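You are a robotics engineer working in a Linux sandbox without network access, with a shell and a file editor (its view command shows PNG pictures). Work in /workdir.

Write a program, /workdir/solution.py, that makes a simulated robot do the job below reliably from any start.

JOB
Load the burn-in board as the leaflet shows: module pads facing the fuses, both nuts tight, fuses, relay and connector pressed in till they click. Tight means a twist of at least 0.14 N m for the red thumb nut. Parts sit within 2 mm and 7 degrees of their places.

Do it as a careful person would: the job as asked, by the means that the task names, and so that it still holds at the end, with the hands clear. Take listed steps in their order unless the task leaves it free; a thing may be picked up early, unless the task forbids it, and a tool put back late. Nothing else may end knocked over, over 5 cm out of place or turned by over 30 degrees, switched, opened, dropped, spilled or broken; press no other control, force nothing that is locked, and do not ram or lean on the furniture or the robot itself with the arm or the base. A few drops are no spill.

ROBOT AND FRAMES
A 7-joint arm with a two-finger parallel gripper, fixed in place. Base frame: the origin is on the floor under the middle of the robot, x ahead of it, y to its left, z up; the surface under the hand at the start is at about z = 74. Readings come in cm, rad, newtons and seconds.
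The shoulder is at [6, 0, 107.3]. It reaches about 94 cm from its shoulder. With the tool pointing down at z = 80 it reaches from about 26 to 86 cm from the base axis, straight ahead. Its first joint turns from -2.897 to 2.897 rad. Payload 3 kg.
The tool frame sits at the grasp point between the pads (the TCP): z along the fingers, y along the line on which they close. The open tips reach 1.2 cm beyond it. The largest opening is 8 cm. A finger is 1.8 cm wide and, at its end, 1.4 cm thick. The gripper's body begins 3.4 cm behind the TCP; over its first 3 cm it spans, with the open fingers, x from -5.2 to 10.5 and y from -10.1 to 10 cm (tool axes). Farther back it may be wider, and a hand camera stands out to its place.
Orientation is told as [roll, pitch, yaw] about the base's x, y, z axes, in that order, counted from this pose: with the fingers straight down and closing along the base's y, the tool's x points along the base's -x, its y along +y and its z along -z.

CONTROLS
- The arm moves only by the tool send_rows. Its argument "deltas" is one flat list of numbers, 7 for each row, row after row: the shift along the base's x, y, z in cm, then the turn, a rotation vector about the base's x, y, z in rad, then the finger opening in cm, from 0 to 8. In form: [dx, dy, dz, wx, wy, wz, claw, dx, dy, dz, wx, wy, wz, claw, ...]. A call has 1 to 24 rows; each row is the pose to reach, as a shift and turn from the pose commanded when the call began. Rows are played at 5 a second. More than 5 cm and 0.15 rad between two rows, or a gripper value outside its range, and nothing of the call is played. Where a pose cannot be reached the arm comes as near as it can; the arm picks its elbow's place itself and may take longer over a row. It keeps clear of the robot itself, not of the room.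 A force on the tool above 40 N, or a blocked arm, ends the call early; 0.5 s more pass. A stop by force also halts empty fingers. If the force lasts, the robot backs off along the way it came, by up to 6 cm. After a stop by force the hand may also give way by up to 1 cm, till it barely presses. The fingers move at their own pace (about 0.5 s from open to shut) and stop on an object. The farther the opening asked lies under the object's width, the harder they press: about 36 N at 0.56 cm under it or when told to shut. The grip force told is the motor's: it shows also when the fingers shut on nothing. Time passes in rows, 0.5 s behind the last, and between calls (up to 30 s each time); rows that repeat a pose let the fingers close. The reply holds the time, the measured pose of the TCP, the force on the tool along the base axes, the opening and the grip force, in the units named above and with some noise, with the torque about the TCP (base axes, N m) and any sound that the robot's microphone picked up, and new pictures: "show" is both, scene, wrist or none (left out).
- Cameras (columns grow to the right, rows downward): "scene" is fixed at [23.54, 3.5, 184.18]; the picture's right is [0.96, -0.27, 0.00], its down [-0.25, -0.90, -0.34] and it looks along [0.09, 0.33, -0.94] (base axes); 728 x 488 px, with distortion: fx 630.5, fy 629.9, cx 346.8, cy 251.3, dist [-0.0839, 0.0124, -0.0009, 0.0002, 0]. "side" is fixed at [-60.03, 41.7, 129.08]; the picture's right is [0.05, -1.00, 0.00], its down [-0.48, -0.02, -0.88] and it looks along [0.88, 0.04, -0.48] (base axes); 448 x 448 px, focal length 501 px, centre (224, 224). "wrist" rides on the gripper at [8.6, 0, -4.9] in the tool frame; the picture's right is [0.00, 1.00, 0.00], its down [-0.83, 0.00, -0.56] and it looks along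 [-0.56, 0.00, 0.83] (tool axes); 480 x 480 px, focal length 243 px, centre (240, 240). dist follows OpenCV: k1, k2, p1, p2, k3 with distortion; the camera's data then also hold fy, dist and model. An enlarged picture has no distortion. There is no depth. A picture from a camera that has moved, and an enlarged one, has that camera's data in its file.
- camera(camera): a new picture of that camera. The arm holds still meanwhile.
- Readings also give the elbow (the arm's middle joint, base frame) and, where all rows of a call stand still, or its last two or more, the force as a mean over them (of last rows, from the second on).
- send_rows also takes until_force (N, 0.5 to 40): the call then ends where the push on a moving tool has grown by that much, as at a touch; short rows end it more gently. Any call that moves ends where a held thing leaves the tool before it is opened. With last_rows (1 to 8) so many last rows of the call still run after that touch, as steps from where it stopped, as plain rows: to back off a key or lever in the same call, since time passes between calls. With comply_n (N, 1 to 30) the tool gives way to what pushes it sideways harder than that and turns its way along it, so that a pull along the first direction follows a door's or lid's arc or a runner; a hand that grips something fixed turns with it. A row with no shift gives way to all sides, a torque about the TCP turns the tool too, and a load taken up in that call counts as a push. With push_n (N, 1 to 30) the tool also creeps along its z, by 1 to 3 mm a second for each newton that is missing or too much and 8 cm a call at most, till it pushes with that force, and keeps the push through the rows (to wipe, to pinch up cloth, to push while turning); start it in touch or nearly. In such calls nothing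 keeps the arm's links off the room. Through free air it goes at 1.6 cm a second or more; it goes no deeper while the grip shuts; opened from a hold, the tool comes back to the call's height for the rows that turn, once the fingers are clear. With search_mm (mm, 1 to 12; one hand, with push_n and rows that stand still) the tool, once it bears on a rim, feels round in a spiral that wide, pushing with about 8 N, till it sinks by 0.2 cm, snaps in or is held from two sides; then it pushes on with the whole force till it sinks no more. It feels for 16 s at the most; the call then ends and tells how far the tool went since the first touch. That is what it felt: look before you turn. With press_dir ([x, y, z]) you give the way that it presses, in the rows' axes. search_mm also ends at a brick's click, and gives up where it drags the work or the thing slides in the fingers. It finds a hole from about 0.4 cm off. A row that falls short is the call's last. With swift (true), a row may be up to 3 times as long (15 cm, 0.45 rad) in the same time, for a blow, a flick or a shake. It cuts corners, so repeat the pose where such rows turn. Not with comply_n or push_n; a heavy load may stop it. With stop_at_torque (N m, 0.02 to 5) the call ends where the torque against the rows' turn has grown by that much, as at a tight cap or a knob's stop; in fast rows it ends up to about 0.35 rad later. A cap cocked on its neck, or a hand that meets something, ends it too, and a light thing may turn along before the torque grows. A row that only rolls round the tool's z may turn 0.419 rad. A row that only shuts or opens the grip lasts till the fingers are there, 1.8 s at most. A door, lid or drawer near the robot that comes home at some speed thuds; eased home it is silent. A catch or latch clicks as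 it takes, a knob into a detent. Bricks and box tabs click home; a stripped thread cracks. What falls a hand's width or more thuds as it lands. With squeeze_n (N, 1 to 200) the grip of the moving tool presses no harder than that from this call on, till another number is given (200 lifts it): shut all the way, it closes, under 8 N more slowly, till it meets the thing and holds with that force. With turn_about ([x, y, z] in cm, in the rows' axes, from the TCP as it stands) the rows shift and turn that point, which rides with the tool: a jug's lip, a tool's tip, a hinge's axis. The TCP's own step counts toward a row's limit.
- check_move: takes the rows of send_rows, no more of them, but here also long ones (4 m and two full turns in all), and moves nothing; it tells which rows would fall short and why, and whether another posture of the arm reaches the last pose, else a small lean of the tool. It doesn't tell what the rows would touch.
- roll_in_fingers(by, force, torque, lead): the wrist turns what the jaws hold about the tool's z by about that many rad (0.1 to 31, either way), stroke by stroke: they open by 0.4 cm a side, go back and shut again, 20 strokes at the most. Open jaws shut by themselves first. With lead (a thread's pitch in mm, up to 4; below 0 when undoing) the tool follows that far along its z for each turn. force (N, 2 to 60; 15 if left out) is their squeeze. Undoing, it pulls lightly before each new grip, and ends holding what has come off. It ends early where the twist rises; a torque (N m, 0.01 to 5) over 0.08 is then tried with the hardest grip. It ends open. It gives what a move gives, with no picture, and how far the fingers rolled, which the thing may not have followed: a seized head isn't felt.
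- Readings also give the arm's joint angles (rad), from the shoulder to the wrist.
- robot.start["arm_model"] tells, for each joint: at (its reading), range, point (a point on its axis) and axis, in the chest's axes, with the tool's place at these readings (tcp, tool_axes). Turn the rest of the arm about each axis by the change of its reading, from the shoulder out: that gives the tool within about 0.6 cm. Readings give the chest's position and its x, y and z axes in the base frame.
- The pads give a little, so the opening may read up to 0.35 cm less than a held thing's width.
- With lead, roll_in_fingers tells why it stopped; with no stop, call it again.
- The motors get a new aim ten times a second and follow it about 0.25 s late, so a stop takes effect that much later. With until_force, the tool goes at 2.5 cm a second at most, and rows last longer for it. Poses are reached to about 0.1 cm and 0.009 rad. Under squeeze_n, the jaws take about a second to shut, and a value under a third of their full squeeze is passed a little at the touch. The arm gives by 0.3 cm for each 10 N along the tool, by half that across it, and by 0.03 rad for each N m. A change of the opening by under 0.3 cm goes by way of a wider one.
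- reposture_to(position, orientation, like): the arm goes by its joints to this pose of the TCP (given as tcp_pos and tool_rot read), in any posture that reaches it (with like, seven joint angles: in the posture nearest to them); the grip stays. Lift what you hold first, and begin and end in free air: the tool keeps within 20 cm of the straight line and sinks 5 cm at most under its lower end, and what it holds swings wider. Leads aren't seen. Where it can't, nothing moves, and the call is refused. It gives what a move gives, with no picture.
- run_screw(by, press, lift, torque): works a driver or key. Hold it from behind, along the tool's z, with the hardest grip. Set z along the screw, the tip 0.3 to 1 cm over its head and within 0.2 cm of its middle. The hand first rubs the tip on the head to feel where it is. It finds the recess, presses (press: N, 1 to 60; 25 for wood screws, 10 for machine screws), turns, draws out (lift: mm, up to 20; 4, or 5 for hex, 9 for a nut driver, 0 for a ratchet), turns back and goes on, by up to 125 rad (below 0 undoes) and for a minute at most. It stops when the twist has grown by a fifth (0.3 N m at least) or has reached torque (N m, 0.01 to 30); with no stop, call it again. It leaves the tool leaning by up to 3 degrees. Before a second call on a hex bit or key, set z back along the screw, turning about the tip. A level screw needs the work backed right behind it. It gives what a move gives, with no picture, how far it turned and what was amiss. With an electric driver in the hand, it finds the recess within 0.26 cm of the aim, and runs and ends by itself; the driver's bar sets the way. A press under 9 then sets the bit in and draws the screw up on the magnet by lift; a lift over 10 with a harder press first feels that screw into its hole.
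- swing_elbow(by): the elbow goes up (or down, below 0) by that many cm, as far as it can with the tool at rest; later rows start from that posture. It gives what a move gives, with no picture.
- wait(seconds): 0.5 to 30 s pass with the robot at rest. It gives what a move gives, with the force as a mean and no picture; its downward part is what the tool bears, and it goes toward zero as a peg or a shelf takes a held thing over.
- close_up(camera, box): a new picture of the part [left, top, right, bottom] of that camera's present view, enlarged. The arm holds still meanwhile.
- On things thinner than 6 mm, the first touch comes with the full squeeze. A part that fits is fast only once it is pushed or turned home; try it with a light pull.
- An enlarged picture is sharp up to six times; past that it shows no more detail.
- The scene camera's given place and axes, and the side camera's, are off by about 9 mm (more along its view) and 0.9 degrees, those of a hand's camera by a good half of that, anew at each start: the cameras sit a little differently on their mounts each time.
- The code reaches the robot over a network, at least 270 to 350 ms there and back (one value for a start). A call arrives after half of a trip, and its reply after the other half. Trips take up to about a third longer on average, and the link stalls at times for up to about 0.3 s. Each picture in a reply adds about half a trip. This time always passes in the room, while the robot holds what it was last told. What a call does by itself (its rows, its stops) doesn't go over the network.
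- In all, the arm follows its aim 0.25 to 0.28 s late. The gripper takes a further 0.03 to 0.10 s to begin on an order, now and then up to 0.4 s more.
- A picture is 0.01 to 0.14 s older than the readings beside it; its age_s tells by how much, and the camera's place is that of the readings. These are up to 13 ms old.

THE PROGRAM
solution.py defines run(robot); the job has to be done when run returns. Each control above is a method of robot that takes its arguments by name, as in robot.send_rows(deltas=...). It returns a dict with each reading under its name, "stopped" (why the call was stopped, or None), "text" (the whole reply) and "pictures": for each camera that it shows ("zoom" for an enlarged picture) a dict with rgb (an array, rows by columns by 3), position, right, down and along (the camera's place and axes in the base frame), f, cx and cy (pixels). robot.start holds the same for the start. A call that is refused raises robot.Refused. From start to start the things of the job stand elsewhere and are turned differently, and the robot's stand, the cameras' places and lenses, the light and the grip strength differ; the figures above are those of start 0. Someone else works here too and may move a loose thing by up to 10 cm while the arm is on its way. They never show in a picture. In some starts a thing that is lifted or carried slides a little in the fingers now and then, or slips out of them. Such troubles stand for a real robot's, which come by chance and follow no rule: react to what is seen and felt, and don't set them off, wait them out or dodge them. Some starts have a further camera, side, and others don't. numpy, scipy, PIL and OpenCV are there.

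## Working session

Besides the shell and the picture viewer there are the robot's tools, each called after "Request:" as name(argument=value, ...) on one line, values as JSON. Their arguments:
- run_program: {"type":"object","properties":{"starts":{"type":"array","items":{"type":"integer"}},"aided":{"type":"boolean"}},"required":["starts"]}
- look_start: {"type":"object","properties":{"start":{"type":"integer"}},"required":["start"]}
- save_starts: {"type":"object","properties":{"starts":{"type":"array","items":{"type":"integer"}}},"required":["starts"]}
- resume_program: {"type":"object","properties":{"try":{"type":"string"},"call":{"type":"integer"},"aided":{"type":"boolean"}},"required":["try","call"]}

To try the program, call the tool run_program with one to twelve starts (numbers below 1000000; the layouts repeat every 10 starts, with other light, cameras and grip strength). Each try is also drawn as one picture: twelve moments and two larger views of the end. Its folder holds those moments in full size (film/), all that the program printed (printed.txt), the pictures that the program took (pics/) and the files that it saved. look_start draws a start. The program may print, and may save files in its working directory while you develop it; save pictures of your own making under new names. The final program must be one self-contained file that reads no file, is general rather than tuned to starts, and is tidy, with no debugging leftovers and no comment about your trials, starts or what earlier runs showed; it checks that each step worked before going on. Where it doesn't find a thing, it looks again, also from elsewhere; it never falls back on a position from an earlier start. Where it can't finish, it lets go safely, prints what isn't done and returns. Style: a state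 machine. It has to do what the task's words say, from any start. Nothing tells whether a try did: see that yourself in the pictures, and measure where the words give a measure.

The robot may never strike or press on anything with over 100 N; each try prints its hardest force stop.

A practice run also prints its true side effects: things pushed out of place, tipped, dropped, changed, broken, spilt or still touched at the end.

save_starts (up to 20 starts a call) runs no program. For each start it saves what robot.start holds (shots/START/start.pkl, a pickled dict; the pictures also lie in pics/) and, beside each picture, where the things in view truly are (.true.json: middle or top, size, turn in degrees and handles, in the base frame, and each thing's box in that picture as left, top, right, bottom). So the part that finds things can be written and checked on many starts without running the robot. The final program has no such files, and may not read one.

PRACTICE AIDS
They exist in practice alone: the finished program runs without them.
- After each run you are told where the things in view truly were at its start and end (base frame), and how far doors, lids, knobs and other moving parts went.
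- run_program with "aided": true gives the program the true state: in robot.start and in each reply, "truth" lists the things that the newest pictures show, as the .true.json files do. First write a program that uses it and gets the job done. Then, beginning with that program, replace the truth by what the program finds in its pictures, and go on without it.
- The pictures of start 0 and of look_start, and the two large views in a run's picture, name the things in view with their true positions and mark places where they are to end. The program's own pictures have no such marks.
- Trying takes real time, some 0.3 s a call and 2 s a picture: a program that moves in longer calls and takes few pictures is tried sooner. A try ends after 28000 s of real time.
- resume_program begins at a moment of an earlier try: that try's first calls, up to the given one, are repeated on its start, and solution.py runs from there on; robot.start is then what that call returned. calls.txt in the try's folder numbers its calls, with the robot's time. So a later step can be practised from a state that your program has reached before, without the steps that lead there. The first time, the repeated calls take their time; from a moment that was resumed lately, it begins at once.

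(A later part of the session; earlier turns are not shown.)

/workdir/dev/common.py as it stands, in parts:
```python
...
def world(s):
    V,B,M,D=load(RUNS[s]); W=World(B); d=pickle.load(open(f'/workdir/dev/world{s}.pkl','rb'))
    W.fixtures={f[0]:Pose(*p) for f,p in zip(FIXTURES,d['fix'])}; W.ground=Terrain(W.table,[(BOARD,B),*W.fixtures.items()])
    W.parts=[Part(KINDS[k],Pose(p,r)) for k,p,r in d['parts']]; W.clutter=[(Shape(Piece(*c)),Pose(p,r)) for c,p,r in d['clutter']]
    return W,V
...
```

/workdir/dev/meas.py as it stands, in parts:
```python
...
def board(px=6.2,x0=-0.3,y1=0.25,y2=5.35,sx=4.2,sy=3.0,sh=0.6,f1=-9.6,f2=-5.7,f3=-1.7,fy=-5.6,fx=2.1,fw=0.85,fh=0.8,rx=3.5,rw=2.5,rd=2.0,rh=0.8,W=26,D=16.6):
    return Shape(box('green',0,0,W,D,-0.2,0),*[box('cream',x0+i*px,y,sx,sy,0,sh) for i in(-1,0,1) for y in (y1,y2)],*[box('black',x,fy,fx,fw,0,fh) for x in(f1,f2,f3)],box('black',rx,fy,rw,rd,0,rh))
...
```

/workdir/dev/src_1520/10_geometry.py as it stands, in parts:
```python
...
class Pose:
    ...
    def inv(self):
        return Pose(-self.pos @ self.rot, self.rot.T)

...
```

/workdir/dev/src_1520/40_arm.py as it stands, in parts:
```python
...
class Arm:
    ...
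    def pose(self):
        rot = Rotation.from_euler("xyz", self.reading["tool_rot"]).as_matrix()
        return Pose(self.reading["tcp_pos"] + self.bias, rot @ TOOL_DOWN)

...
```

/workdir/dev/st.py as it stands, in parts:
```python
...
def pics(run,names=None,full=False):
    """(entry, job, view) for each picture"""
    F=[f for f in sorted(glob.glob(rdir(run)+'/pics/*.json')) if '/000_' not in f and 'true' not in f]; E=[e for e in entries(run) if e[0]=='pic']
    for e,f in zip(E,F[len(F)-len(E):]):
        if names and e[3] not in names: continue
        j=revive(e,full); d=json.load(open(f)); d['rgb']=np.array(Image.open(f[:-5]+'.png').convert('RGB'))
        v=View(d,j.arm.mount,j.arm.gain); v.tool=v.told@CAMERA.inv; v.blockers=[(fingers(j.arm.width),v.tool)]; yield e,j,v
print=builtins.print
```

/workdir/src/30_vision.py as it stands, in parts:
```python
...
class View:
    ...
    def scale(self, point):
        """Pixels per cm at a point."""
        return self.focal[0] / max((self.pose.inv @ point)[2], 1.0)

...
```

```bash
cd /workdir; cat src/45_plan*; cat dev/x_drop.py; cat dev/hook.py
```

```text
# ------------------------------------------------------------------------------------ planning

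PLAY = 0.7  # how much wider than a part the fingers open
MAX_LEAN = 62 * DEG
STAGING_MIDDLE, STAGING_HALF = (0, -3), (48, 14)  # the part of the table to lay things down on
HAND = np.concatenate([
    Shape(box("", 0, 0, 4.0, 20.4, -5.0, -3.4), box("", 0, 0, 6.4, 20.6, -10, -5.0), box("", -4.4, 0, 2.4, 7, -8.4, -4.5),
          box("", 6, 0, 7, 3, -10, -8), rod("", 0, 0, 10, -26, -10)).surface(1.0),
    CAMERA @ Shape(box("", 0, 0.58, 2.5, 2.75, -3.6, -0.9)).surface(0.7)])
WRIST = unit(Shape(box("", 0, 0, 2, 2, -1, 1)).surface(0.5)) * 7

# Ways to bear on a hold: the room kept round the fingers, their shift along the tool's x, and a cost.
STANCES = [(margin, shift, extra + 0.6 * abs(shift))
           for margin, extra in ((0.35, 0), (0.15, 1), (0.1, 2.5)) for shift in (0, 0.3, -0.3, 0.6, -0.6, 0.9, -0.9)]

# The tool's pose in the part's frame, what it bears on, and where the part is to go.
Move = namedtuple("Move", "grasp hold target cost")


@lru_cache(maxsize=None)
def finger_points(*widths):
    return np.concatenate([fingers(width).surface(0.3) for width in widths])


@lru_cache(maxsize=32)
def approaches(holds):
    """All the pairs of a hold and a tool orientation, in the part's frame, that closes on it."""
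    pairs = [(hold, turn(hold.axis * angle) @ np.c_[hold.across, closing, np.cross(hold.across, closing)])
             for hold in holds for closing in (hold.axis, -hold.axis) for angle in np.arange(0, 360, 3) * DEG]
    return [hold for hold, _ in pairs], np.array([rot for _, rot in pairs])


def hand_margin(finger_margin):
    return 0.8 if finger_margin > 0.1 else 0.3


def weakness(hold, grasp):
    """A cost for the pads bearing on too little of the part."""
    cover = hold.cover(grasp)
    if hold.strip:
        return np.inf if cover < 0.55 else 0
    return np.inf if cover * hold.area < 0.08 else max(0.35 / (cover * hold.area) - 0.5, 0)


class Planner:
    """Chooses grasps, viewpoints and routes that the arm reaches and that touch nothing."""

    def __init__(self, kinematics, terrain):
        self.kinematics, self.terrain = kinematics, terrain
        self.solved = {}

    def joints(self, tool):
        """The joint angles that reach a tool pose with the wrist clear of everything, or None."""
        key = (*np.round(tool.pos / 1.5), *np.round(tool.rot[:, 1:].ravel() * 30))
        if key not in self.solved:
            joints = self.kinematics.solve(tool)
            if joints is not None and self.terrain.intrusion(WRIST + self.kinematics.forward(joints)[1][4], 2) > 0:
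                joints = None
            self.solved[key] = joints
        return self.solved[key]

    def reaches(self, tool):
        """Whether the arm can come straight down to a pose."""
        return all(self.joints(tool.raised(height)) is not None for height in (0, 4.5, 9))

    def headroom(self, tool, margin, cargo=()):
        """How far the hand, at any opening, and what it carries stay over the things below."""
        points = np.concatenate([HAND, finger_points(0, 3, 6, 8)[::3], np.reshape(cargo, (-1, 3))])
        return -self.terrain.intrusion(tool @ points, margin)

    def vantage(self, point, poses):
        """The first of some poses that is free and in reach, swung about a point as far as needed."""
        axis = unit(np.cross(point - self.kinematics.shoulder, EZ)) * np.sign(self.kinematics.distance(point) - 45)
        for yaw in (0, 0.7, -0.7, 1.5, -1.5, 2.3, -2.3, np.pi):
            for lean in (0, 10, 20, 30, 42):
                for pose in poses:
                    pose = pose.swung(turn(axis * lean * DEG) @ turn(EZ * yaw), point)
                    if self.headroom(pose, 0.8) > 1.5 and self.joints(pose) is not None:
                        return pose
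        return None

    def backed_off(self, kind, hold, grasp, pose, margin):
        """A grasp drawn up along the pads till the hand is clear with the part at a pose."""
        tool = pose @ grasp
        lift = max(self.terrain.intrusion(tool @ finger_points(hold.width, hold.width + PLAY), margin) + kind.clearance,
                   self.terrain.intrusion(tool @ HAND, hand_margin(margin)) + 0.4, 0)
        up = pose.rot[2] - grasp.rot[:, 1] * (pose.rot[2] @ grasp.rot[:, 1])
        return grasp.shifted(up * lift / (up @ up))

    def astride(self, kind, pose):
        """Whether a hollow round part stands astride a ridge, where it may be caught."""
        points = pose @ kind.shape.surface(0.2)
        sunk = points[self.terrain.intrusions(points, 0.1) > 0.1, :2] if kind.round and tilt(pose.rot) < 0.4 else []
        return any(np.linalg.norm(a - b) > 1.35 for a, b in product(sunk, sunk))

    def options(self, holds, pose, targets, facing, max_lean):
        """(cost, approach, target, stance) numbers for a move, cheapest first, before any check for room."""
        holds, rots = approaches(holds)
        ups = np.array([target.rot[2] for target, _ in targets])
        shoulder = self.kinematics.shoulder
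        homeward = np.array([unit((shoulder - target.pos) * (1, 1, 0)) @ target.rot for target, _ in targets])
        pick = np.arccos(np.clip(-rots[:, :, 2] @ pose.rot[2], -1, 1))[:, None]
        place = np.arccos(np.clip(-rots[:, :, 2] @ ups.T, -1, 1))
        averted = np.linalg.norm(facing) - rots[:, :, 0] @ (facing @ pose.rot)
        costs = (np.array([hold.cost for hold in holds]) + 0.15 * averted)[:, None]
        costs = costs + pick + 1.3 * place + 0.1 * (1 - rots[:, :, 0] @ homeward.T) + [cost for _, cost in targets]
        costs[(pick > MAX_LEAN) | (place > max_lean)] = np.inf
        costs = costs[..., None] + [stance[2] for stance in STANCES]
        order = np.flatnonzero(np.isfinite(costs))
        order = order[np.argsort(costs.flat[order])]
        return zip(costs.flat[order], *np.unravel_index(order, costs.shape))

    def plan(self, kind, holds, pose, targets, facing, max_lean=MAX_LEAN, sway=0.0):
        """The best move of a part to one of some (pose, cost) targets, or None.

        `facing` is the direction in which the tool's x had best point at the pick; the longer, the more that counts.
        """
        options = self.options(holds, pose, targets, facing, max_lean)
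        holds, rots = approaches(holds)
        best, picks = None, {}
        for cost, approach, number, stance in options:
            limit = best.cost - 0.05 if best else np.inf
            if cost >= limit:
                break
            hold, target = holds[approach], targets[number][0]
            if (approach, stance) not in picks:
                picks[approach, stance] = self.pick(kind, hold, rots[approach], pose, *STANCES[stance][:2])
            grasp, weak = picks[approach, stance]
            if cost + weak >= limit:
                continue
            pointing = (target @ grasp).rot[:, 2]
            ease = np.clip(angle_between(pointing, -EZ) - 30 * DEG, 0, sway)
            if ease:
                target = kind.swayed(target, turn(unit(np.cross(pointing, -EZ)) * ease))
            grasp = self.backed_off(kind, hold, grasp, target, 0.15)
            cost += weakness(hold, grasp)
            if cost < limit and self.reaches(target @ grasp):
                least = self.backed_off(kind, hold, grasp, pose, min(STANCES[stance][0], 0.15))
                if least.step_to(grasp)[:3] @ pose.rot[2] > -0.02:
                    best = Move(grasp, hold, target, cost)
        return best

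    def pick(self, kind, hold, rot, pose, margin, shift):
        """The deepest grasp from one direction on a part where it lies, and a cost for its weakness."""
        grasp = self.backed_off(kind, hold, Pose(hold.aim + rot @ (shift, 0, PAD / 2 - TIP), rot), pose, margin)
        weak = weakness(hold, grasp)
        return grasp, weak if weak < np.inf and self.reaches(pose @ grasp) else np.inf

    def pinching(self, kind, pose, seat):
        """The move that takes a flat fuse by its top end, to be set in once it is swung upright; or None."""
        grasp = min((same @ PINCH for same in kind.symmetries), key=lambda grasp: (pose @ grasp).rot[2, 2])
        tool, hold = pose @ grasp, kind.holds[0]
        if angle_between(tool.rot[:, 2], -EZ) > 0.2 or not self.reaches(tool):
            return None
        if np.linalg.norm(self.backed_off(kind, hold, grasp, pose, 0.2).pos - grasp.pos) > 0.08:
            return None
        swung = align(grasp.rot[:, 2], -EZ) @ grasp.rot
        return Move(grasp, hold, min((seat @ same for same in kind.symmetries),
                                     key=lambda target: target.rot @ swung[:, 0] @ seat.rot[:, 1]), 0)

    def spots(self):
        """A few places on the table, roomy and in easy reach, to lay a part down on."""
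        table, step = self.terrain.table, 5
        room = cv2.distanceTransform(np.uint8(self.terrain.heights < 0.05), cv2.DIST_L2, 3)[::step, ::step]
        flat = np.moveaxis(np.indices(room.shape), 0, -1) * step * Terrain.CELL + Terrain.CORNER
        points = table @ np.dstack([flat, np.zeros(room.shape)])
        reach = np.linalg.norm((points - self.kinematics.shoulder)[..., :2], axis=-1)
        merit = np.minimum(room * Terrain.CELL, 5.5) - 0.08 * np.abs(reach - 50) - 0.01 * np.abs(flat[..., 0])
        merit[(np.abs(flat - STAGING_MIDDLE) > STAGING_HALF).any(-1) | (room * Terrain.CELL < 3)] = -np.inf
        spots = []
        while len(spots) < 3 and merit.max() > -np.inf:
            best = np.unravel_index(merit.argmax(), merit.shape)
            spots.append(points[best])
            merit[np.linalg.norm(flat - flat[best], axis=-1) < 12] = -np.inf
        return spots

    def staging(self, kind, pose, facing):
        """A move that rests a part as usual in the open, or else lays it so that this can follow."""
        table, spots = self.terrain.table, self.spots()
        holds = kind.holds + kind.spare_holds + (() if kind.round and abs(pose.rot[2, 2]) > 0.9 else kind.rough_holds(pose))
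        for rest in kind.rests[:1] + sorted(kind.rests[1:], key=tilt):
            for spot in spots:
                # A lying part is best taken with its top away from the robot, and a fuse the other way round.
                top = unit((spot - self.kinematics.shoulder) * (1, 1, 0)) * (-1 if kind in FUSES.values() else 1)
                staged = [kind.resting(table.rot @ turn(EZ * yaw) @ rest, spot) for yaw in kind.yaws(rest, 30 * DEG)]
                targets = [(place @ same, (1 - place.rot[:, 2] @ top) * (1 if kind in FUSES.values() else 3))
                           for place in staged for same in kind.symmetries]
                move = self.plan(kind, holds, pose, targets, facing, sway=kind.sway)
                if move:
                    return move
        return None

    def slides(self, kind, pose, way):
        """(merit, length) for the pushes one way that a part can follow; the merit is the level room at their end."""
        terrain, middle = self.terrain, pose @ kind.shape.middle
        points = middle + 0.8 * (pose @ kind.points - middle)
        caught = max(terrain.intrusion(points, 0), 0)
        ring = np.array([turn(EZ * yaw)[0] for yaw in np.arange(0, 360, 15) * DEG])
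        under = np.concatenate([ring * kind.shape.radius * share for share in (0.3, 0.8)])
        around = np.concatenate([ring * (kind.shape.radius + room) for room in (0, 0.7, 1.4, 2.1)])
        for length in np.arange(0.5, 12, 0.5):
            end = terrain.floor(middle + way * length)
            if terrain.intrusion(points + way * length, 0) > caught + 0.2:
                break
            if length > 1 and (terrain.table.inv @ end)[1] > TABLE_FRONT + 5:
                uneven = np.mean(np.abs(terrain.intrusions(end + under, 0)) > 0.15)
                yield np.mean(terrain.intrusions(end + around, 0) < 0.15) - uneven - 0.03 * length, length

    def skimming(self, tool):
        """How far the shut fingers have to rise from a pose to be clear."""
        return max(self.terrain.intrusion(tool @ finger_points(0), 0.1) + 0.12,
                   self.terrain.intrusion(tool @ HAND, 0.4) + 0.4, 0)

    def push_starts(self, kind, pose, way):
        """(cost, pose) for the shut fingers behind a part, and how far over that they would still catch it."""
        points, middle = pose @ kind.points, pose @ kind.shape.middle
        low, top = (points[:, 2].min() + middle[2]) / 2 - 0.2, points[:, 2].max()
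        for quarter, askew, lean in product(range(4), (0, 0.4, -0.4), (0, 0.35, -0.35)):
            rot = tool_rotation(heading(way) + quarter * np.pi / 2 + askew) @ turn(EY * lean)
            tips = finger_points(0) @ rot.T
            tips = tips[tips[:, 2] < tips[:, 2].min() + top - low]
            back = ((middle - points) @ way).max() + 0.3 + (tips @ way).max()
            for aside in (0, 0.3, -0.3, 0.6, -0.6):
                start = Pose(np.r_[middle[:2], low - tips[:, 2].min()] - way * back + np.cross(EZ, way) * aside, rot)
                slack = top - 0.25 - low - 0.8 * abs(lean)
                if self.skimming(start) < slack:
                    yield 0.2 * (abs(askew) + abs(aside) + abs(lean)), start, slack

    def nudging(self, kind, pose):
        """The shut fingers' poses before and after a push that brings a part toward the open; or None."""
        ways = [turn(EZ * yaw) @ self.terrain.table.rot[:, 0] for yaw in np.arange(0, 360, 15) * DEG]
        best, stroke = -np.inf, None
        slides = [(sorted(self.slides(kind, pose, way), reverse=True), way) for way in ways]
        for ends, way in sorted((slide for slide in slides if slide[0]), key=lambda slide: -slide[0][0][0]):
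            for cost, start, slack in self.push_starts(kind, pose, way) if ends[0][0] > best + 0.05 else ():
                lifts = [self.skimming(start.shifted(way * run)) for run in np.arange(0, 12.5, 0.5)]
                for merit, length in ends:
                    lift = max(lifts[:int(2 * length) + 2])
                    poses = start.raised(lift), start.raised(lift).shifted(way * (length + 0.3))
                    if lift < slack and merit - cost - 0.2 * lift > best and all(map(self.reaches, poses)):
                        best, stroke = merit - cost - 0.2 * lift, poses
        return stroke

    def route(self, start, goal, cargo):
        """Waypoints between two: up as far as needed, across clear of the leaflet and the arm's base, and down."""
        table, shoulder, found = self.terrain.table, self.kinematics.shoulder, []
        middle = Waypoint(*((a + b) / 2 for a, b in zip(start, goal)))
        depth = (table.inv @ middle.pos)[1]
        least = min(40, np.linalg.norm(start.pos - goal.pos))
        for shift in {0, np.clip(depth + 2, 0, 12), np.clip(depth + 12, 0, 25)}:
            via = middle.pos - shift * table.rot[:, 1]
            via += unit((via - shoulder) * (1, 1, 0)) * max(least - self.kinematics.distance(via), 0)
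            path = [start, goal] if np.allclose(via, middle.pos) else [start, middle._replace(pos=via), goal]
            needed = [(pose.pos[2], 1.2 - self.headroom(pose, 2, cargo)) for pose in rows_through(path)]
            cruise = max((z + lift for z, lift in needed if lift > 0), default=0)
            path = [start, *(point.at_least(cruise) for point in path), goal]
            found.append((len(rows_through(path)), shift, path))
        return min(found)[2]
_through=Arm.through
def PREP(job):
    r=_S['rng']=np.random.default_rng(int(job.arm.reading['pictures']['wrist']['rgb'].sum())%100000)
    _S['drop']=DROPS(r); _S['flip']=r.random()<FLIP; log('DROPS',_S['drop'],_S['flip'])
FLIP=.35
def DROPS(r):
    return [f"module {r.integers(3,7)}",f"hood {r.integers(2,7)}",f"nut {r.integers(1,3)}",r.choice(["purple","orange","red"])+" fuse",str(r.choice(["relay","connector"]))]
def through(self,waypoints):
    j=_S['job']
    if _S['state'] in('carry','swing_upright') and j.slot.name in _S['drop'] and j.held is not None:
        rows=rows_through(waypoints); B=j.world.board
        moving=[i for i,p in enumerate(rows) if i==0 or np.linalg.norm(p.pos-rows[i-1].pos)>.1]
        over=[i for i in moving if (np.abs((B.inv@rows[i].pos)[:2])<(13.5,8.7)).all()]
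        if _S['rng'].random()<.4: over=moving
        if over:
            _S['drop'].remove(j.slot.name); k=int(_S['rng'].choice(over)); a=max(k-5,0)
            if a: self.play(rows[:a])
            rows=rows+[rows[-1]]*3; seq=rows[a:k+2]+[rows[k+1]]*3; w=self.width+.9
            log('DROP at',(B.inv@rows[k].pos).round(1))
            d=[float(x) for i,p in enumerate(seq) for x in(*self.aim.step_to(p),w if i+a in(k,k+1) else 0)]
            self.call('send_rows',deltas=d); return 'injected slip'
    return _through(self,waypoints)
Arm.through=through
def STOP(job,name):
    if name=='inspect' and job.slot.name=='nut 1' and _S['flip']:
        _S['flip']=False; job.part.pose=job.part.pose@NUT.flip; job.move=None; log('FLIP injected')
    return GIVEUP(job,name,each=7,early=9,total=25)
import pickle,time,io,base64,traceback,builtins,zlib
_G={id(o):(n,) for n,o in list(globals().items()) if isinstance(o,(Shape,Kind))}
for _i,_k in enumerate(KINDS):
    _G[id(_k)]=('K',_i); _G[id(_k.shape)]=('KS',_i)
    for _j,_h in enumerate(_k.holds): _G[id(_h)]=('H',_i,_j)
for _i,_s in enumerate(STEPS): _G[id(_s)]=('S',_i)
def _back(t):
    return KINDS[t[1]] if t[0]=='K' else KINDS[t[1]].shape if t[0]=='KS' else KINDS[t[1]].holds[t[2]] if t[0]=='H' else STEPS[t[1]] if t[0]=='S' else globals()[t[0]]
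class _P(pickle.Pickler):
    def persistent_id(s,o):
        if isinstance(o,type) and globals().get(o.__name__) is o: return (o.__name__,)
        if isinstance(o,(Terrain,Planner)) or o is _S.get('robot',0): return ('_NONE',)
        return _G.get(id(o))
    def reducer_override(s,o):
        if isinstance(o,tuple) and hasattr(o,'_fields'): return type(o),tuple(o)
        if type(o).__name__ in('Pose','Part','World','Arm','Job','Kinematics','Shape','Move','Hold') and not isinstance(o,type):
            d=dict(o.__dict__)
            if isinstance(o,Arm): d['reading']={k:v for k,v in d['reading'].items() if k not in('pictures','arm_model')}
            return object.__new__,(type(o),),d
        return NotImplemented
class _U(pickle.Unpickler):
    def persistent_load(s,t): return _back(t)
_NONE=None; _S={'n':0,'pics':0,'bad':0}; _LOG=[]; _ST=[]
def _dumps(o):
    b=io.BytesIO(); _P(b,4).dump(o); return b.getvalue()
def _loads(b): return _U(io.BytesIO(b)).load()
def log(*a): _LOG.append(' '.join(str(x) for x in a))
def print(*a): log('   >',*a); builtins.print(*[str(x)[-300:] for x in a])
class _Robot:
    def __init__(s,r): s._r=r; s.start=r.start; s.Refused=r.Refused
    def __getattr__(s,name):
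        def f(**k):
            job=_S.get('job'); opts={a:(np.round(b,2).tolist() if not isinstance(b,str) else b) for a,b in k.items() if a not in('deltas','box','camera')}
            try: r=getattr(s._r,name)(**k)
            except s._r.Refused as e:
                log('   REFUSED',name,opts,e); raise
            _S['n']+=1
            if name in('camera','close_up'):
                _S['pics']+=1; _ST.append(('pic',_S['n'],_S['pics'],_S.get('state'),_dumps(job))); log(f"   {_S['n']} pic {_S['pics']}")
            elif 'tcp_pos' in r and job:
                B=job.world.board if job.world else Pose(); d=np.reshape(k.get('deltas',[0]*7),(-1,7))
                extra={a:b for a,b in r.items() if a not in('stopped','clock','tcp_pos','tool_rot','ft_force','ft_torque','width','finger_force','joint angles','elbow','chest position','chest axes','text','pictures','mean force','truth') and not a.startswith(('joints allow','stopped in','stops so far'))}
                log(f"   {_S['n']} t{r['clock']:.0f}",name if name!='send_rows' else f"r{len(d)} {(d[-1,:3]@B.rot).round(2).tolist()}"+(f' yaw {d[-1,5]:.1f}' if abs(d[-1,5])>.2 else ''),opts or '','->',('err '+str(((r['tcp_pos']+job.arm.bias-job.seated.pos)@B.rot).round(2).tolist()) if _S['state'] in('insert','press') and job.held is not None else (B.inv@(r['tcp_pos']+job.arm.bias)).round(2).tolist()),'F',(np.array(r.get('mean force',r['ft_force']))@B.rot).round(1).tolist(),'w',r['width'],*(('Tz',r['ft_torque'][2],'q7',r['joint angles'][6]) if _S['state'] in('run_down','tighten','reach_nut') else ('T',r['ft_torque']) if _S['state']=='work_loose' else ()),*(('Q',np.round(r['joint angles'],1).tolist()) if name in('swing_elbow','reposture_to') or abs(r['joint angles'][2])>.75 else ()),(r['stopped'] or '').replace('the force on the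 tool changed by as much as was asked','TOUCH')[:150].split('; the commanded')[0],extra or '')
            return r
        return f
def _wrap(name):
    f=getattr(Job,name)
    def g(self):
        _S['state']=name; _S['shares']=[]; _ST.append(('state',_S['n'],_S['pics'],name,_dumps(self))); t=time.process_time()
        log(f"== {name} @{_S['n']} {self.slot.name if self.slot else ''} w{time.time()-_S['t0']:.0f}")
        if STOP(self,name): return None
        try: return f(self)
        except Exception as e:
            if not isinstance(e,Setback): log(traceback.format_exc())
            log('   SETBACK',e); _S['bad']+=1; k=self.slot.name if self.slot else ''; _S[k]=_S.get(k,0)+1; raise
        finally:
            B=self.world.board if self.world else Pose(); p=self.part
            if p and name in('inspect','verify'): p.snap=''
            if name in('inspect','verify','carry','lay_down','swing_upright') and p: log('   part',(B.inv@p.middle).round(2).tolist(),'tilt',round(tilt(p.pose.rot)/DEG,1),'share',round(getattr(p,'share',0),2),getattr(p,'snap',''),*(('board',round(getattr(self.world,'share',0),2),((B.pos-self.world.table.pos)@B.rot)[:2].round(2)) if name!='inspect' else ()))
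            if name=='inspect' and self.move:
                m=self.move; log('   move',self.onward.__name__,'cost',round(m.cost,2),'lean',[round(angle_between((q@m.grasp).rot[:,2],-EZ)/DEG) for q in (p.pose,m.target)],'area',round(m.hold.cover(m.grasp)*m.hold.area,2),'tool',(B.inv@p.pose@m.grasp).pos.round(2).tolist(),(B.inv@m.target@m.grasp).pos.round(2).tolist())
            if name=='survey': log('   missing',[k.name for k in KINDS if self.world.missing(k)],'mount',Pose().step_to(self.arm.mount).round(4),'board',B.pos.round(2),round(heading(B.rot[:,0])/DEG,2),'bias',self.arm.bias.round(3))
            if time.process_time()-t>4: log('   cpu',round(time.process_time()-t,1))
    g.__name__=name; setattr(Job,name,g)
def GIVEUP(job,name,each=2,early=4,total=9):
    k=job.slot.name if job.slot else ''
    if name=='choose' and (getattr(job.slot,'clicks',0) or k in('hood 6','module 6')) and _S.get(k,0)>=each: job.done.setdefault(k,None); k=='module 6' and job.done.setdefault('hood 6',None)
    return _S.get(k,0)>=early or _S['bad']>=total
def STOP(job,name): return False
RESUME=None
def PREP(job): pass
_STATES='find_board calibrate survey look_nearby choose inspect pick work_loose lay_down swing_upright carry follow_board insert start_nut reach_nut run_down tighten leave_nut press press_on_top verify recover put_back review look_at_slot finish nudge check_nut'.split()
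def run(robot):
    for n in _STATES:
        if hasattr(Job,n): _wrap(n)
    rob=_S['robot']=_Robot(robot); t0=_S['t0']=time.time()
    if RESUME:
        _S['n'],name,b=RESUME; job=_loads(zlib.decompress(base64.b64decode(b))); job.arm.robot=rob
        if job.world and 'table' not in job.world.__dict__: job.world.table=job.world.board.raised(-BOARD_HEIGHT)
        if job.world: job.world.ground=job.world.lay_ground(); job.replan(job.part if job.held is not None else None)
        state=getattr(job,name)
    else: job=Job(rob); state=job.find_board
    _S['job']=job
    try:
        state=PREP(job) or state; job.run(state)
    except Exception: log(traceback.format_exc()); print(traceback.format_exc()[-1200:])
    print('real',round(time.time()-t0),'sim',job.arm.reading['clock'],'calls',_S['n'],'pics',_S['pics'],'done',len(job.done))
    open('log.txt','w').write('\n'.join(_LOG)+'\n'); pickle.dump(_ST,open('states.pkl','wb'))
_fit,_many=fit,fit_from_many
def fit(views,shape,*a,**k):
    r=_fit(views,shape,*a,**k); j=_S.get('job')
    if j and j.world and shape in(BOARD,COVERED_BOARD): j.world.share=r[1]
    elif j and j.part and shape is j.part.kind.shape: _S['shares'].append(r[1]); j.part.share=max(_S['shares'])
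    return r
_S['shares']=[]
_lih,_lan=World.locate_in_hand,Job.look_at_nut
def _a(s,part,view,*a):
    old=part.pose; _S['shares']=[]; r=_lih(s,part,view,*a); ax=view.tool.rot.T
    part.snap=f"{(ax@(part.middle-old@part.kind.shape.middle)).round(2)} {(ax@old.step_to(part.pose)[3:]).round(3)}"; return r
def _b(s,nut): _lan(s,nut); log('   gap',round(s.gap(nut),3))
World.locate_in_hand,Job.look_at_nut=_a,_b
```

```bash
cd /workdir; cat src/40_arm.py | sed -n 60,219p; cat dev/ed.py; cat dev/r.sh dev/s.sh dev/c.sh
```

```text
        return moved @ self.tool, np.array(points), np.array(axes)

    def azimuth(self, point):
        return heading(point - self.shoulder)

    def distance(self, point):
        return float(np.linalg.norm((point - self.shoulder)[:2]))

    def solve(self, pose):
        """Joint angles for a pose, clear of the limits and in the arm's usual posture; or None."""
        azimuth = self.azimuth(pose.pos - 20 * pose.rot[:, 2])
        twist = nearest_turn(lean_and_yaw(pose.rot)[1] - azimuth, TWIST_MIDDLE)
        low, high = self.limits[:, 0] + 0.1, self.limits[:, 1] - 0.1
        low[[2, 4]], high[[2, 4]] = (-0.6, -1.4), (0.6, 1.4)
        joints = np.clip([azimuth, 0.5, 0, 2.0, 0, 0.6, -twist], low, high)
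        weight = np.array([1, 1, 1, 30, 30, 30])
        for _ in range(25):
            tool, points, axes = self.forward(joints)
            error = tool.step_to(pose) * weight
            if np.linalg.norm(error) < 0.05:
                return joints
            ease = np.array([1, 1, 0.3, 1, 1, 1, 1]) * np.where((joints <= low) | (joints >= high), 0.05, 1)
            slopes = np.c_[np.cross(axes, tool.pos - points), axes].T * weight[:, None] * ease
            step = ease * (slopes.T @ np.linalg.solve(slopes @ slopes.T + 2 * np.eye(6), error))
            joints = np.clip(joints + step / max(1, np.abs(step).max() / 0.4), low, high)
        return None


class Arm:
    """Moves and pictures, in absolute poses."""

    def __init__(self, robot):
        self.robot = robot
        self.reading = robot.start
        self.kinematics = Kinematics(robot.start)
        self.mount, self.gain = Pose(), 1.0
        self.bias, self.biases = np.zeros(3), []
        self.aim = self.pose
        self.opening = min(self.width, 8.0)
        self.snapped = False  # whether a catch has been heard to take

    @property
    def pose(self):
        rot = Rotation.from_euler("xyz", self.reading["tool_rot"]).as_matrix()
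        return Pose(self.reading["tcp_pos"] + self.bias, rot @ TOOL_DOWN)

    @property
    def joints(self):
        return np.array(self.reading["joint angles"])

    @property
    def width(self):
        return self.reading["width"]

    @property
    def force(self):
        return np.array(self.reading.get("mean force", self.reading["ft_force"]))

    @property
    def twist(self):
        return self.reading["ft_torque"][2]

    def call(self, control, **arguments):
        """Run a control that leaves the tool at a place of its own choosing."""
        self.reading = getattr(self.robot, control)(**arguments)
        self.aim = self.pose
        self.snapped |= any(sound in str(self.reading.get("heard")) for sound in ("snap", "click"))
        return self.reading

    def play(self, poses, **options):
        """Send poses as rows; gives the reason for a stop, or None."""
        while poses:
            rows, poses = poses[:ROWS_A_CALL], poses[ROWS_A_CALL:]
            deltas = [float(value) for pose in rows for value in (*self.aim.step_to(pose), self.opening)]
            stopped = self.call("send_rows", deltas=deltas, **options)["stopped"]
            if stopped and "left the tool" in stopped and self.opening > 0:
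                # The part was let go on purpose, so the move goes on from the nearest row.
                gaps = [np.linalg.norm(self.aim.step_to(pose) * (1, 1, 1, 30, 30, 30)) for pose in rows]
                poses = rows[np.argmin(gaps):] + poses
            elif stopped:
                return stopped
            elif "push_n" not in options:
                self.aim = rows[-1]
        return None

    def line(self, goal, pace=ROW_SHIFT, **options):
        """Go straight from the commanded pose to a goal, by `pace` cm a row."""
        step = self.aim.step_to(goal)
        count = int(max(np.linalg.norm(step[:3]) / pace, np.linalg.norm(step[3:]) / ROW_TURN)) + 1
        return self.play([self.aim.nudged(step * row / count) for row in range(1, count + 1)], **options)

    def shift(self, height, pace=ROW_SHIFT, **options):
        return self.line(self.aim.raised(height), pace, **options)

    def through(self, waypoints):
        """Go through free air by way of waypoints."""
        stopped = self.play(rows_through(waypoints))
        lag = self.aim.step_to(self.pose)
        self.aim = self.aim.nudged(lag * (0.3 if np.linalg.norm(lag[:3]) < 1 else 1))
        return stopped

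    def waypoint(self, pose, joints):
        """A pose as a waypoint, with the yaw on the turn that these joint angles give it."""
        lean, yaw = lean_and_yaw(pose.rot)
        return Waypoint(pose.pos, lean, nearest_turn(yaw, self.kinematics.azimuth(pose.pos) - joints[6]))

    def reposture(self):
        """Take the usual posture, if the arm finds a way to it; gives the reason for a stop, or None."""
        joints, reading = self.kinematics.solve(self.pose), self.reading
        if joints is not None:
            with suppress(self.robot.Refused):
                return self.call("reposture_to", position=list(reading["tcp_pos"]), orientation=list(reading["tool_rot"]),
                                 like=joints.tolist())["stopped"]
        return None

    def settle(self, goal, tolerance, tries=4):
        """Work off the joints' stiction until the tool stands over the goal."""
        for _ in range(tries):
            error = self.pose.step_to(goal)
            twisted = np.linalg.norm(error[3:]) > 0.009
            if np.linalg.norm(error[:2]) < tolerance and abs(error[2]) < 3 * tolerance and not twisted:
                break
            self.play([self.aim.nudged(error * np.repeat([0.7, 0.7 * twisted], 3))])

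    def roll(self, angle, opening, shift=None, pace=ROW_ROLL, **options):
        """Shift, set the fingers and then turn the tool about the vertical; gives the reason for a stop, or None."""
        rows = [] if shift is None else [(*shift, 0, 0, 0, self.opening)]
        shift = np.zeros(3) if shift is None else shift
        rows += [(*shift, 0, 0, yaw, opening) for yaw in np.linspace(0, angle, int(abs(angle) / pace) + 2)]
        start, self.opening = self.aim, opening
        if not self.call("send_rows", deltas=[float(value) for row in rows for value in row], **options)["stopped"]:
            self.aim = start.nudged(np.array(rows[-1][:6]))
        return self.reading["stopped"]

    def grip(self, opening, **options):
        self.opening = float(np.clip(opening, 0, 8))
        return self.play([self.aim], **options)

    def bear_down(self, force, **options):
        """Push straight down with a force for a while."""
        return self.play([self.aim] * 5, push_n=force, press_dir=DOWNWARD, **options)

    def look(self, point=None, half=None):
        """A picture from the hand, enlarged to show `half` cm to each side of a point."""
        if point is None:
            picture = self.robot.camera(camera="wrist")["pictures"]["wrist"]
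        else:
            local = (self.pose @ CAMERA @ self.mount).inv @ point
            scale = CAMERA_FOCAL / max(local[2], 3.0)
            size = np.clip(half * scale, CAMERA_SIZE / 12, CAMERA_SIZE / 2)
            middle = np.clip(CAMERA_SIZE / 2 + local[:2] * scale, size, CAMERA_SIZE - size)
            corners = [float(value) for value in (*(middle - size), *(middle + size))]
            picture = self.robot.close_up(camera="wrist", box=corners)["pictures"]["zoom"]
        view = View(picture, self.mount, self.gain)
        view.tool = view.told @ CAMERA.inv
        view.blockers = [(fingers(self.width), view.tool)]
        # The tool's reading is a little off from the camera's, by which all things are placed.
        self.biases.append(view.tool.pos - self.reading["tcp_pos"])
        self.bias = np.median(self.biases, axis=0)
        return view
def sub(f,a,b,n=1):
    f='/workdir/src/'+f; s=open(f).read(); assert s.count(a)>=1,(f,a); open(f,'w').write(s.replace(a,b,n))
def between(f,a,b,new):
    f='/workdir/src/'+f; s=open(f).read(); i=s.index(a); j=s.index(b,i) if b else len(s); open(f,'w').write(s[:i]+new+s[j:])
G,M,V,W,A,P,J='10_geometry.py 20_models.py 30_vision.py 35_world.py 40_arm.py 45_plan.py 50_job.py'.split()
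#!/bin/bash
# r.sh RUN : result summary
cd /workdir; dev/s.sh $1 120 | grep -v "^== choose\|move carry cost 0\.[01]\|swing_elbow\|move swing\|== lay_down\|heard\|it sank"; echo snaps $(grep -c "snap'" runs/$1*/log.txt) searches $(grep -c "search_mm" runs/$1*/log.txt); dev/l.sh $1 "== tighten.*tightening" "== inspect.*purple" 120 | grep -E "^== tighten|r1 .*Tz 0\.[2-9]" | sed 's/.*Tz/Tz/' | tr '\n' ' '; echo; cd dev; python3 t48.py $1 | grep -v connector; grep -A3 "^== verify.*connector" ../runs/$1*/log.txt | grep part
#!/bin/bash
# s.sh RUN : summary
grep -E "^== (choose|recover|survey|look_|put_back|lay_down|work_loose|finish|follow|press_on)|SETBACK|REFUSED|Traceback|Error|missing|^   move|heard|swing_elbow|reposture|passed|out of reach" /workdir/runs/$1*/log.txt | sed "s/{'push_n': \([0-9]*\), 'press_dir': \[[^]]*\]/P\1/; s/\[0.0, 0.0, 0.0\]//; s/, /,/g; s/{'position.*'like'/like/; s/  */ /g; s/ tool \[.*//; s/ mount.*//" | cut -c1-${2:-150}
#!/bin/bash
# c.sh RUN FROM TO [width]
sed -n "/$2/,/$3/p" /workdir/runs/$1*/log.txt | grep -v " pic [0-9]*$" | sed "s/{'push_n': \([0-9]*\), 'press_dir': \[[^]]*\]/P\1/; s/\[0.0, 0.0, 0.0\]//; s/, /,/g; s/stopped in row//; s/{'until_force': \([0-9]*\)}/u\1/; s/{'position.*'like'/like/; s/  */ /g" | cut -c1-${4:-160}
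```

```bash
cd /workdir; cp -r src dev/src_1545; ls -d runs/*start10[0-9]; dev/s.sh '*start105' 130 | grep -v "move carry" | head -60; cat dev/t74.py; cat dev/st.py
```

```text
runs/039_start100
runs/039_start101
runs/039_start102
runs/039_start103
runs/039_start104
runs/039_start105
runs/039_start106
runs/039_start107
runs/039_start108
runs/039_start109
== survey @19 w26
 missing []
== choose @33 w52
== choose @54 module 1 w83
 59 t98 swing_elbow {'by': 20} -> [-36.68,-20.7,11.75] F [-0.4,-0.4,-0.6] w 7.95 Q [1.3,0.6,0.5,1.8,-0.4,0.8,-2.6] {'out of reach,
== choose @82 module 2 w137
 SETBACK the part has slipped out of the fingers
== recover @95 module 3 w157
== look_at_slot @96 module 3 w159
 97 t163 swing_elbow {'by': 20} -> [5.99,5.42,9.48] F [-0.4,-0.6,0.3] w 0.0 Q [1.3,0.6,-0.3,1.8,0.3,0.8,1.6] {'out of reach,approa
== look_nearby @99 module 3 w164
== survey @102 module 3 w169
 missing []
== choose @117 module 3 w201
== choose @137 module 3 w238
== choose @159 module 4 w264
 move lay_down cost 7.1 lean [27,27] area 0.3
== lay_down @170 module 5 w280
== choose @175 module 5 w288
 SETBACK stopped in row 4: the force on the tool changed by as much as was asked; the commanded pose now lies on the row's line,as
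== recover @189 module 5 w311
== put_back @190 module 5 w314
== look_nearby @195 module 5 w326
== choose @198 module 5 w329
 SETBACK stopped in row 4: the force on the tool changed by as much as was asked; the commanded pose now lies on the row's line,as
== recover @210 module 5 w349
== put_back @211 module 5 w352
== look_nearby @216 module 5 w363
== choose @219 module 5 w367
 SETBACK stopped in row 4: the force on the tool changed by as much as was asked; the commanded pose now lies on the row's line,as
== recover @232 module 5 w387
== put_back @233 module 5 w390
== look_nearby @238 module 5 w400
== choose @241 module 5 w405
 SETBACK stopped in row 2: the force on the tool changed by as much as was asked; the commanded pose now lies on the row's line,as
== recover @256 module 5 w428
== put_back @257 module 5 w430
== look_nearby @262 module 5 w439
== choose @265 module 5 w442
 SETBACK stopped in row 4: the force on the tool changed by as much as was asked; the commanded pose now lies on the row's line,as
== recover @278 module 5 w457
== put_back @279 module 5 w459
== look_nearby @284 module 5 w466
== choose @287 module 5 w468
 SETBACK stopped in row 4: the force on the tool changed by as much as was asked; the commanded pose now lies on the row's line,as
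== recover @300 module 5 w481
== put_back @301 module 5 w483
== look_nearby @306 module 5 w490
== choose @309 module 5 w492
 SETBACK stopped in row 4: the force on the tool changed by as much as was asked; the commanded pose now lies on the row's line,as
== recover @321 module 5 w504
== put_back @322 module 5 w506
== look_nearby @327 module 5 w514
== choose @330 module 5 w518
 SETBACK stopped in row 4: the force on the tool changed by as much as was asked; the commanded pose now lies on the row's line,as
== recover @343 module 5 w538
== put_back @344 module 5 w541
== look_nearby @349 module 5 w552
== choose @352 module 5 w556
 SETBACK stopped in row 4: the force on the tool changed by as much as was asked; the commanded pose now lies on the row's line,as
from st import *
run=sys.argv[1]; kind=[k for k in KINDS if k.name==sys.argv[2]][0]; at=np.array(eval(sys.argv[3])); ims=[]
for rng in sys.argv[4:]:
    lo,hi=map(int,rng.split(':'))
    L=[(e,j,v) for e,j,v in pics(run,['survey','look_nearby']) if lo<=e[1]<=hi]
    j=revive([e for e in entries(run) if e[0]=='state' and e[1]>=hi][0]); W=j.world; B=W.board
    W.parts=[p for p in W.parts if p.kind is not kind or p.installed]; P=B@at
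    for e,_,v in L:
        if v.wide or not v.shows(v.project(P),10): continue
        pa=[p for c,ps in W.unexplained(v,kind.cues).items() for p in ps if np.linalg.norm((p.middle-P)[:2])<3]
        print(e[1],'patches',[(round(p.area,1)) for p in pa],'scale',round(v.scale(P),1))
        best=None
        for p in pa[:1]:
            for score,pose in W.best_poses(kind,kind.rests,v,p.middle,.8+.5*kind.shape.radius,3,W.things()):
                out=[]
                for fr in (SLIDING,ROCKING):
                    q,share=fit([v],kind.shape,W.put_down(kind,pose),fr,(.5,.25,.12),W.things()); out.append(round(share,2))
                    if best is None or share>best[0]: best=(share,q)
                print('    ',round(score,2),(B.inv@pose@kind.shape.middle).round(1),round(tilt(pose.rot)/DEG),out)
        ims.append(crop(v,[(kind.shape,best[1])] if best else [],P,3.5,300))
ims=ims[:10]; ims+=[ims[0]*0]*(-len(ims)%5)
cv2.imwrite('/workdir/pics/a.png',np.vstack([np.hstack(ims[i:i+5]) for i in range(0,len(ims),5)])[...,::-1])
from common import *
import json
from PIL import Image
exec(open('/workdir/dev/hook.py').read(),globals())
def rdir(run): return glob.glob(f'/workdir/runs/{run}*')[0]
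def entries(run): return pickle.load(open(rdir(run)+'/states.pkl','rb'))
def revive(e,full=True):
    j=_loads(e[4])
    if j.world:
        for sh,_ in j.world.clutter: sh.round=False
    if j.world and 'table' not in j.world.__dict__: j.world.table=j.world.board.raised(-BOARD_HEIGHT)
    if j.world and full: j.world.ground=j.world.lay_ground(); j.replan()
    return j
def state(run,call,name=None): return revive([e for e in entries(run) if e[0]=='state' and e[1]==call and name in(None,e[3])][0])
def pics(run,names=None,full=False):
    """(entry, job, view) for each picture"""
    F=[f for f in sorted(glob.glob(rdir(run)+'/pics/*.json')) if '/000_' not in f and 'true' not in f]; E=[e for e in entries(run) if e[0]=='pic']
    for e,f in zip(E,F[len(F)-len(E):]):
        if names and e[3] not in names: continue
        j=revive(e,full); d=json.load(open(f)); d['rgb']=np.array(Image.open(f[:-5]+'.png').convert('RGB'))
        v=View(d,j.arm.mount,j.arm.gain); v.tool=v.told@CAMERA.inv; v.blockers=[(fingers(j.arm.width),v.tool)]; yield e,j,v
print=builtins.print
```

```bash
cd /workdir/dev; grep -n "DROP at" ../runs/039_start105/log.txt ../runs/039_start109/log.txt; python3 - <<'E'
from st import *
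ims=[]
for run,lo,hi in (('039_start105',0,20),('039_start105',97,106),('039_start109',620,640)):
    L=[(e,j,v) for e,j,v in pics(run,['survey','look_nearby','calibrate','look_at_slot']) if lo<=e[1]<=hi]
    for e,j,v in L:
        print(run,e[1],e[3],v.wide,(j.world.board.inv@v.pose.pos).round(1),round(v.scale(j.world.board.pos),1))
E
```

```text
../runs/039_start105/log.txt:129:DROP at [3.3 2.5 5.7]
../runs/039_start109/log.txt:222:DROP at [1.8 1.1 8.4]
../runs/039_start109/log.txt:396:DROP at [-12.4  -4.5   6.4]
../runs/039_start109/log.txt:578:DROP at [-10.8   2.8   9.9]
../runs/039_start109/log.txt:927:DROP at [ 5.4 -2.2  8.3]
039_start105 5 calibrate False [-0.1 -0.2 30.1] 15.0
039_start105 7 calibrate False [-14.  -3.  24.] 15.0
039_start105 9 calibrate False [-16.1 -13.9  27.8] 15.0
039_start105 11 calibrate False [  0.2 -10.   26. ] 15.0
039_start105 13 calibrate True [ 0.1 -8.9 16.8] 15.0
039_start105 15 calibrate False [  0. -10.  26.] 15.0
039_start105 17 calibrate False [ 16.1 -14.1  28. ] 15.0
039_start105 19 calibrate False [14. -3. 24.] 15.0
039_start105 99 look_at_slot False [ 5.9 -4.  14.2] 49.2
039_start105 101 look_nearby True [ 7.7 -3.9 33.4] 8.0
039_start105 102 look_nearby False [ 7.7 -3.9 33.4] 18.2
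039_start105 104 survey True [  0.2 -13.9  42.9] 5.4
039_start105 105 survey False [  0.2 -13.9  42.9] 16.0
039_start109 629 look_nearby True [  4.9 -10.   33. ] 7.3
039_start109 630 look_nearby False [  4.9 -10.   33. ] 16.4
039_start109 632 survey True [  0.3 -13.3  42.9] 5.4
039_start109 633 survey False [  0.3 -13.2  42.9] 16.0
039_start109 635 survey True [-18.9  -7.4  36. ] 7.2
039_start109 636 survey False [-18.9  -7.4  36. ] 14.3
039_start109 637 survey False [-18.9  -7.4  36. ] 17.5
039_start109 638 survey False [-18.9  -7.4  36. ] 12.9
039_start109 639 survey False [-18.9  -7.4  36. ] 16.0
```

```bash
cd /workdir/dev; python3 - <<'E'
from st import *
ims=[]
for run,cs in (('039_start105',(5,105,102)),('039_start109',(630,633))):
    for e,j,v in pics(run,['survey','look_nearby','calibrate','look_at_slot']):
        if e[1] in cs: ims.append(np.clip(v.rgb,0,255).astype(np.uint8)); print(v.rgb.shape)
ims=[cv2.resize(i,(480,480)) for i in ims]; ims+=[ims[0]*0]*(6-len(ims))
cv2.imwrite('/workdir/pics/a.png',np.vstack([np.hstack(ims[i:i+3]) for i in (0,3)])[...,::-1])
E
```

```text
(480, 480, 3)
(480, 480, 3)
(480, 480, 3)
(480, 480, 3)
(480, 480, 3)
```

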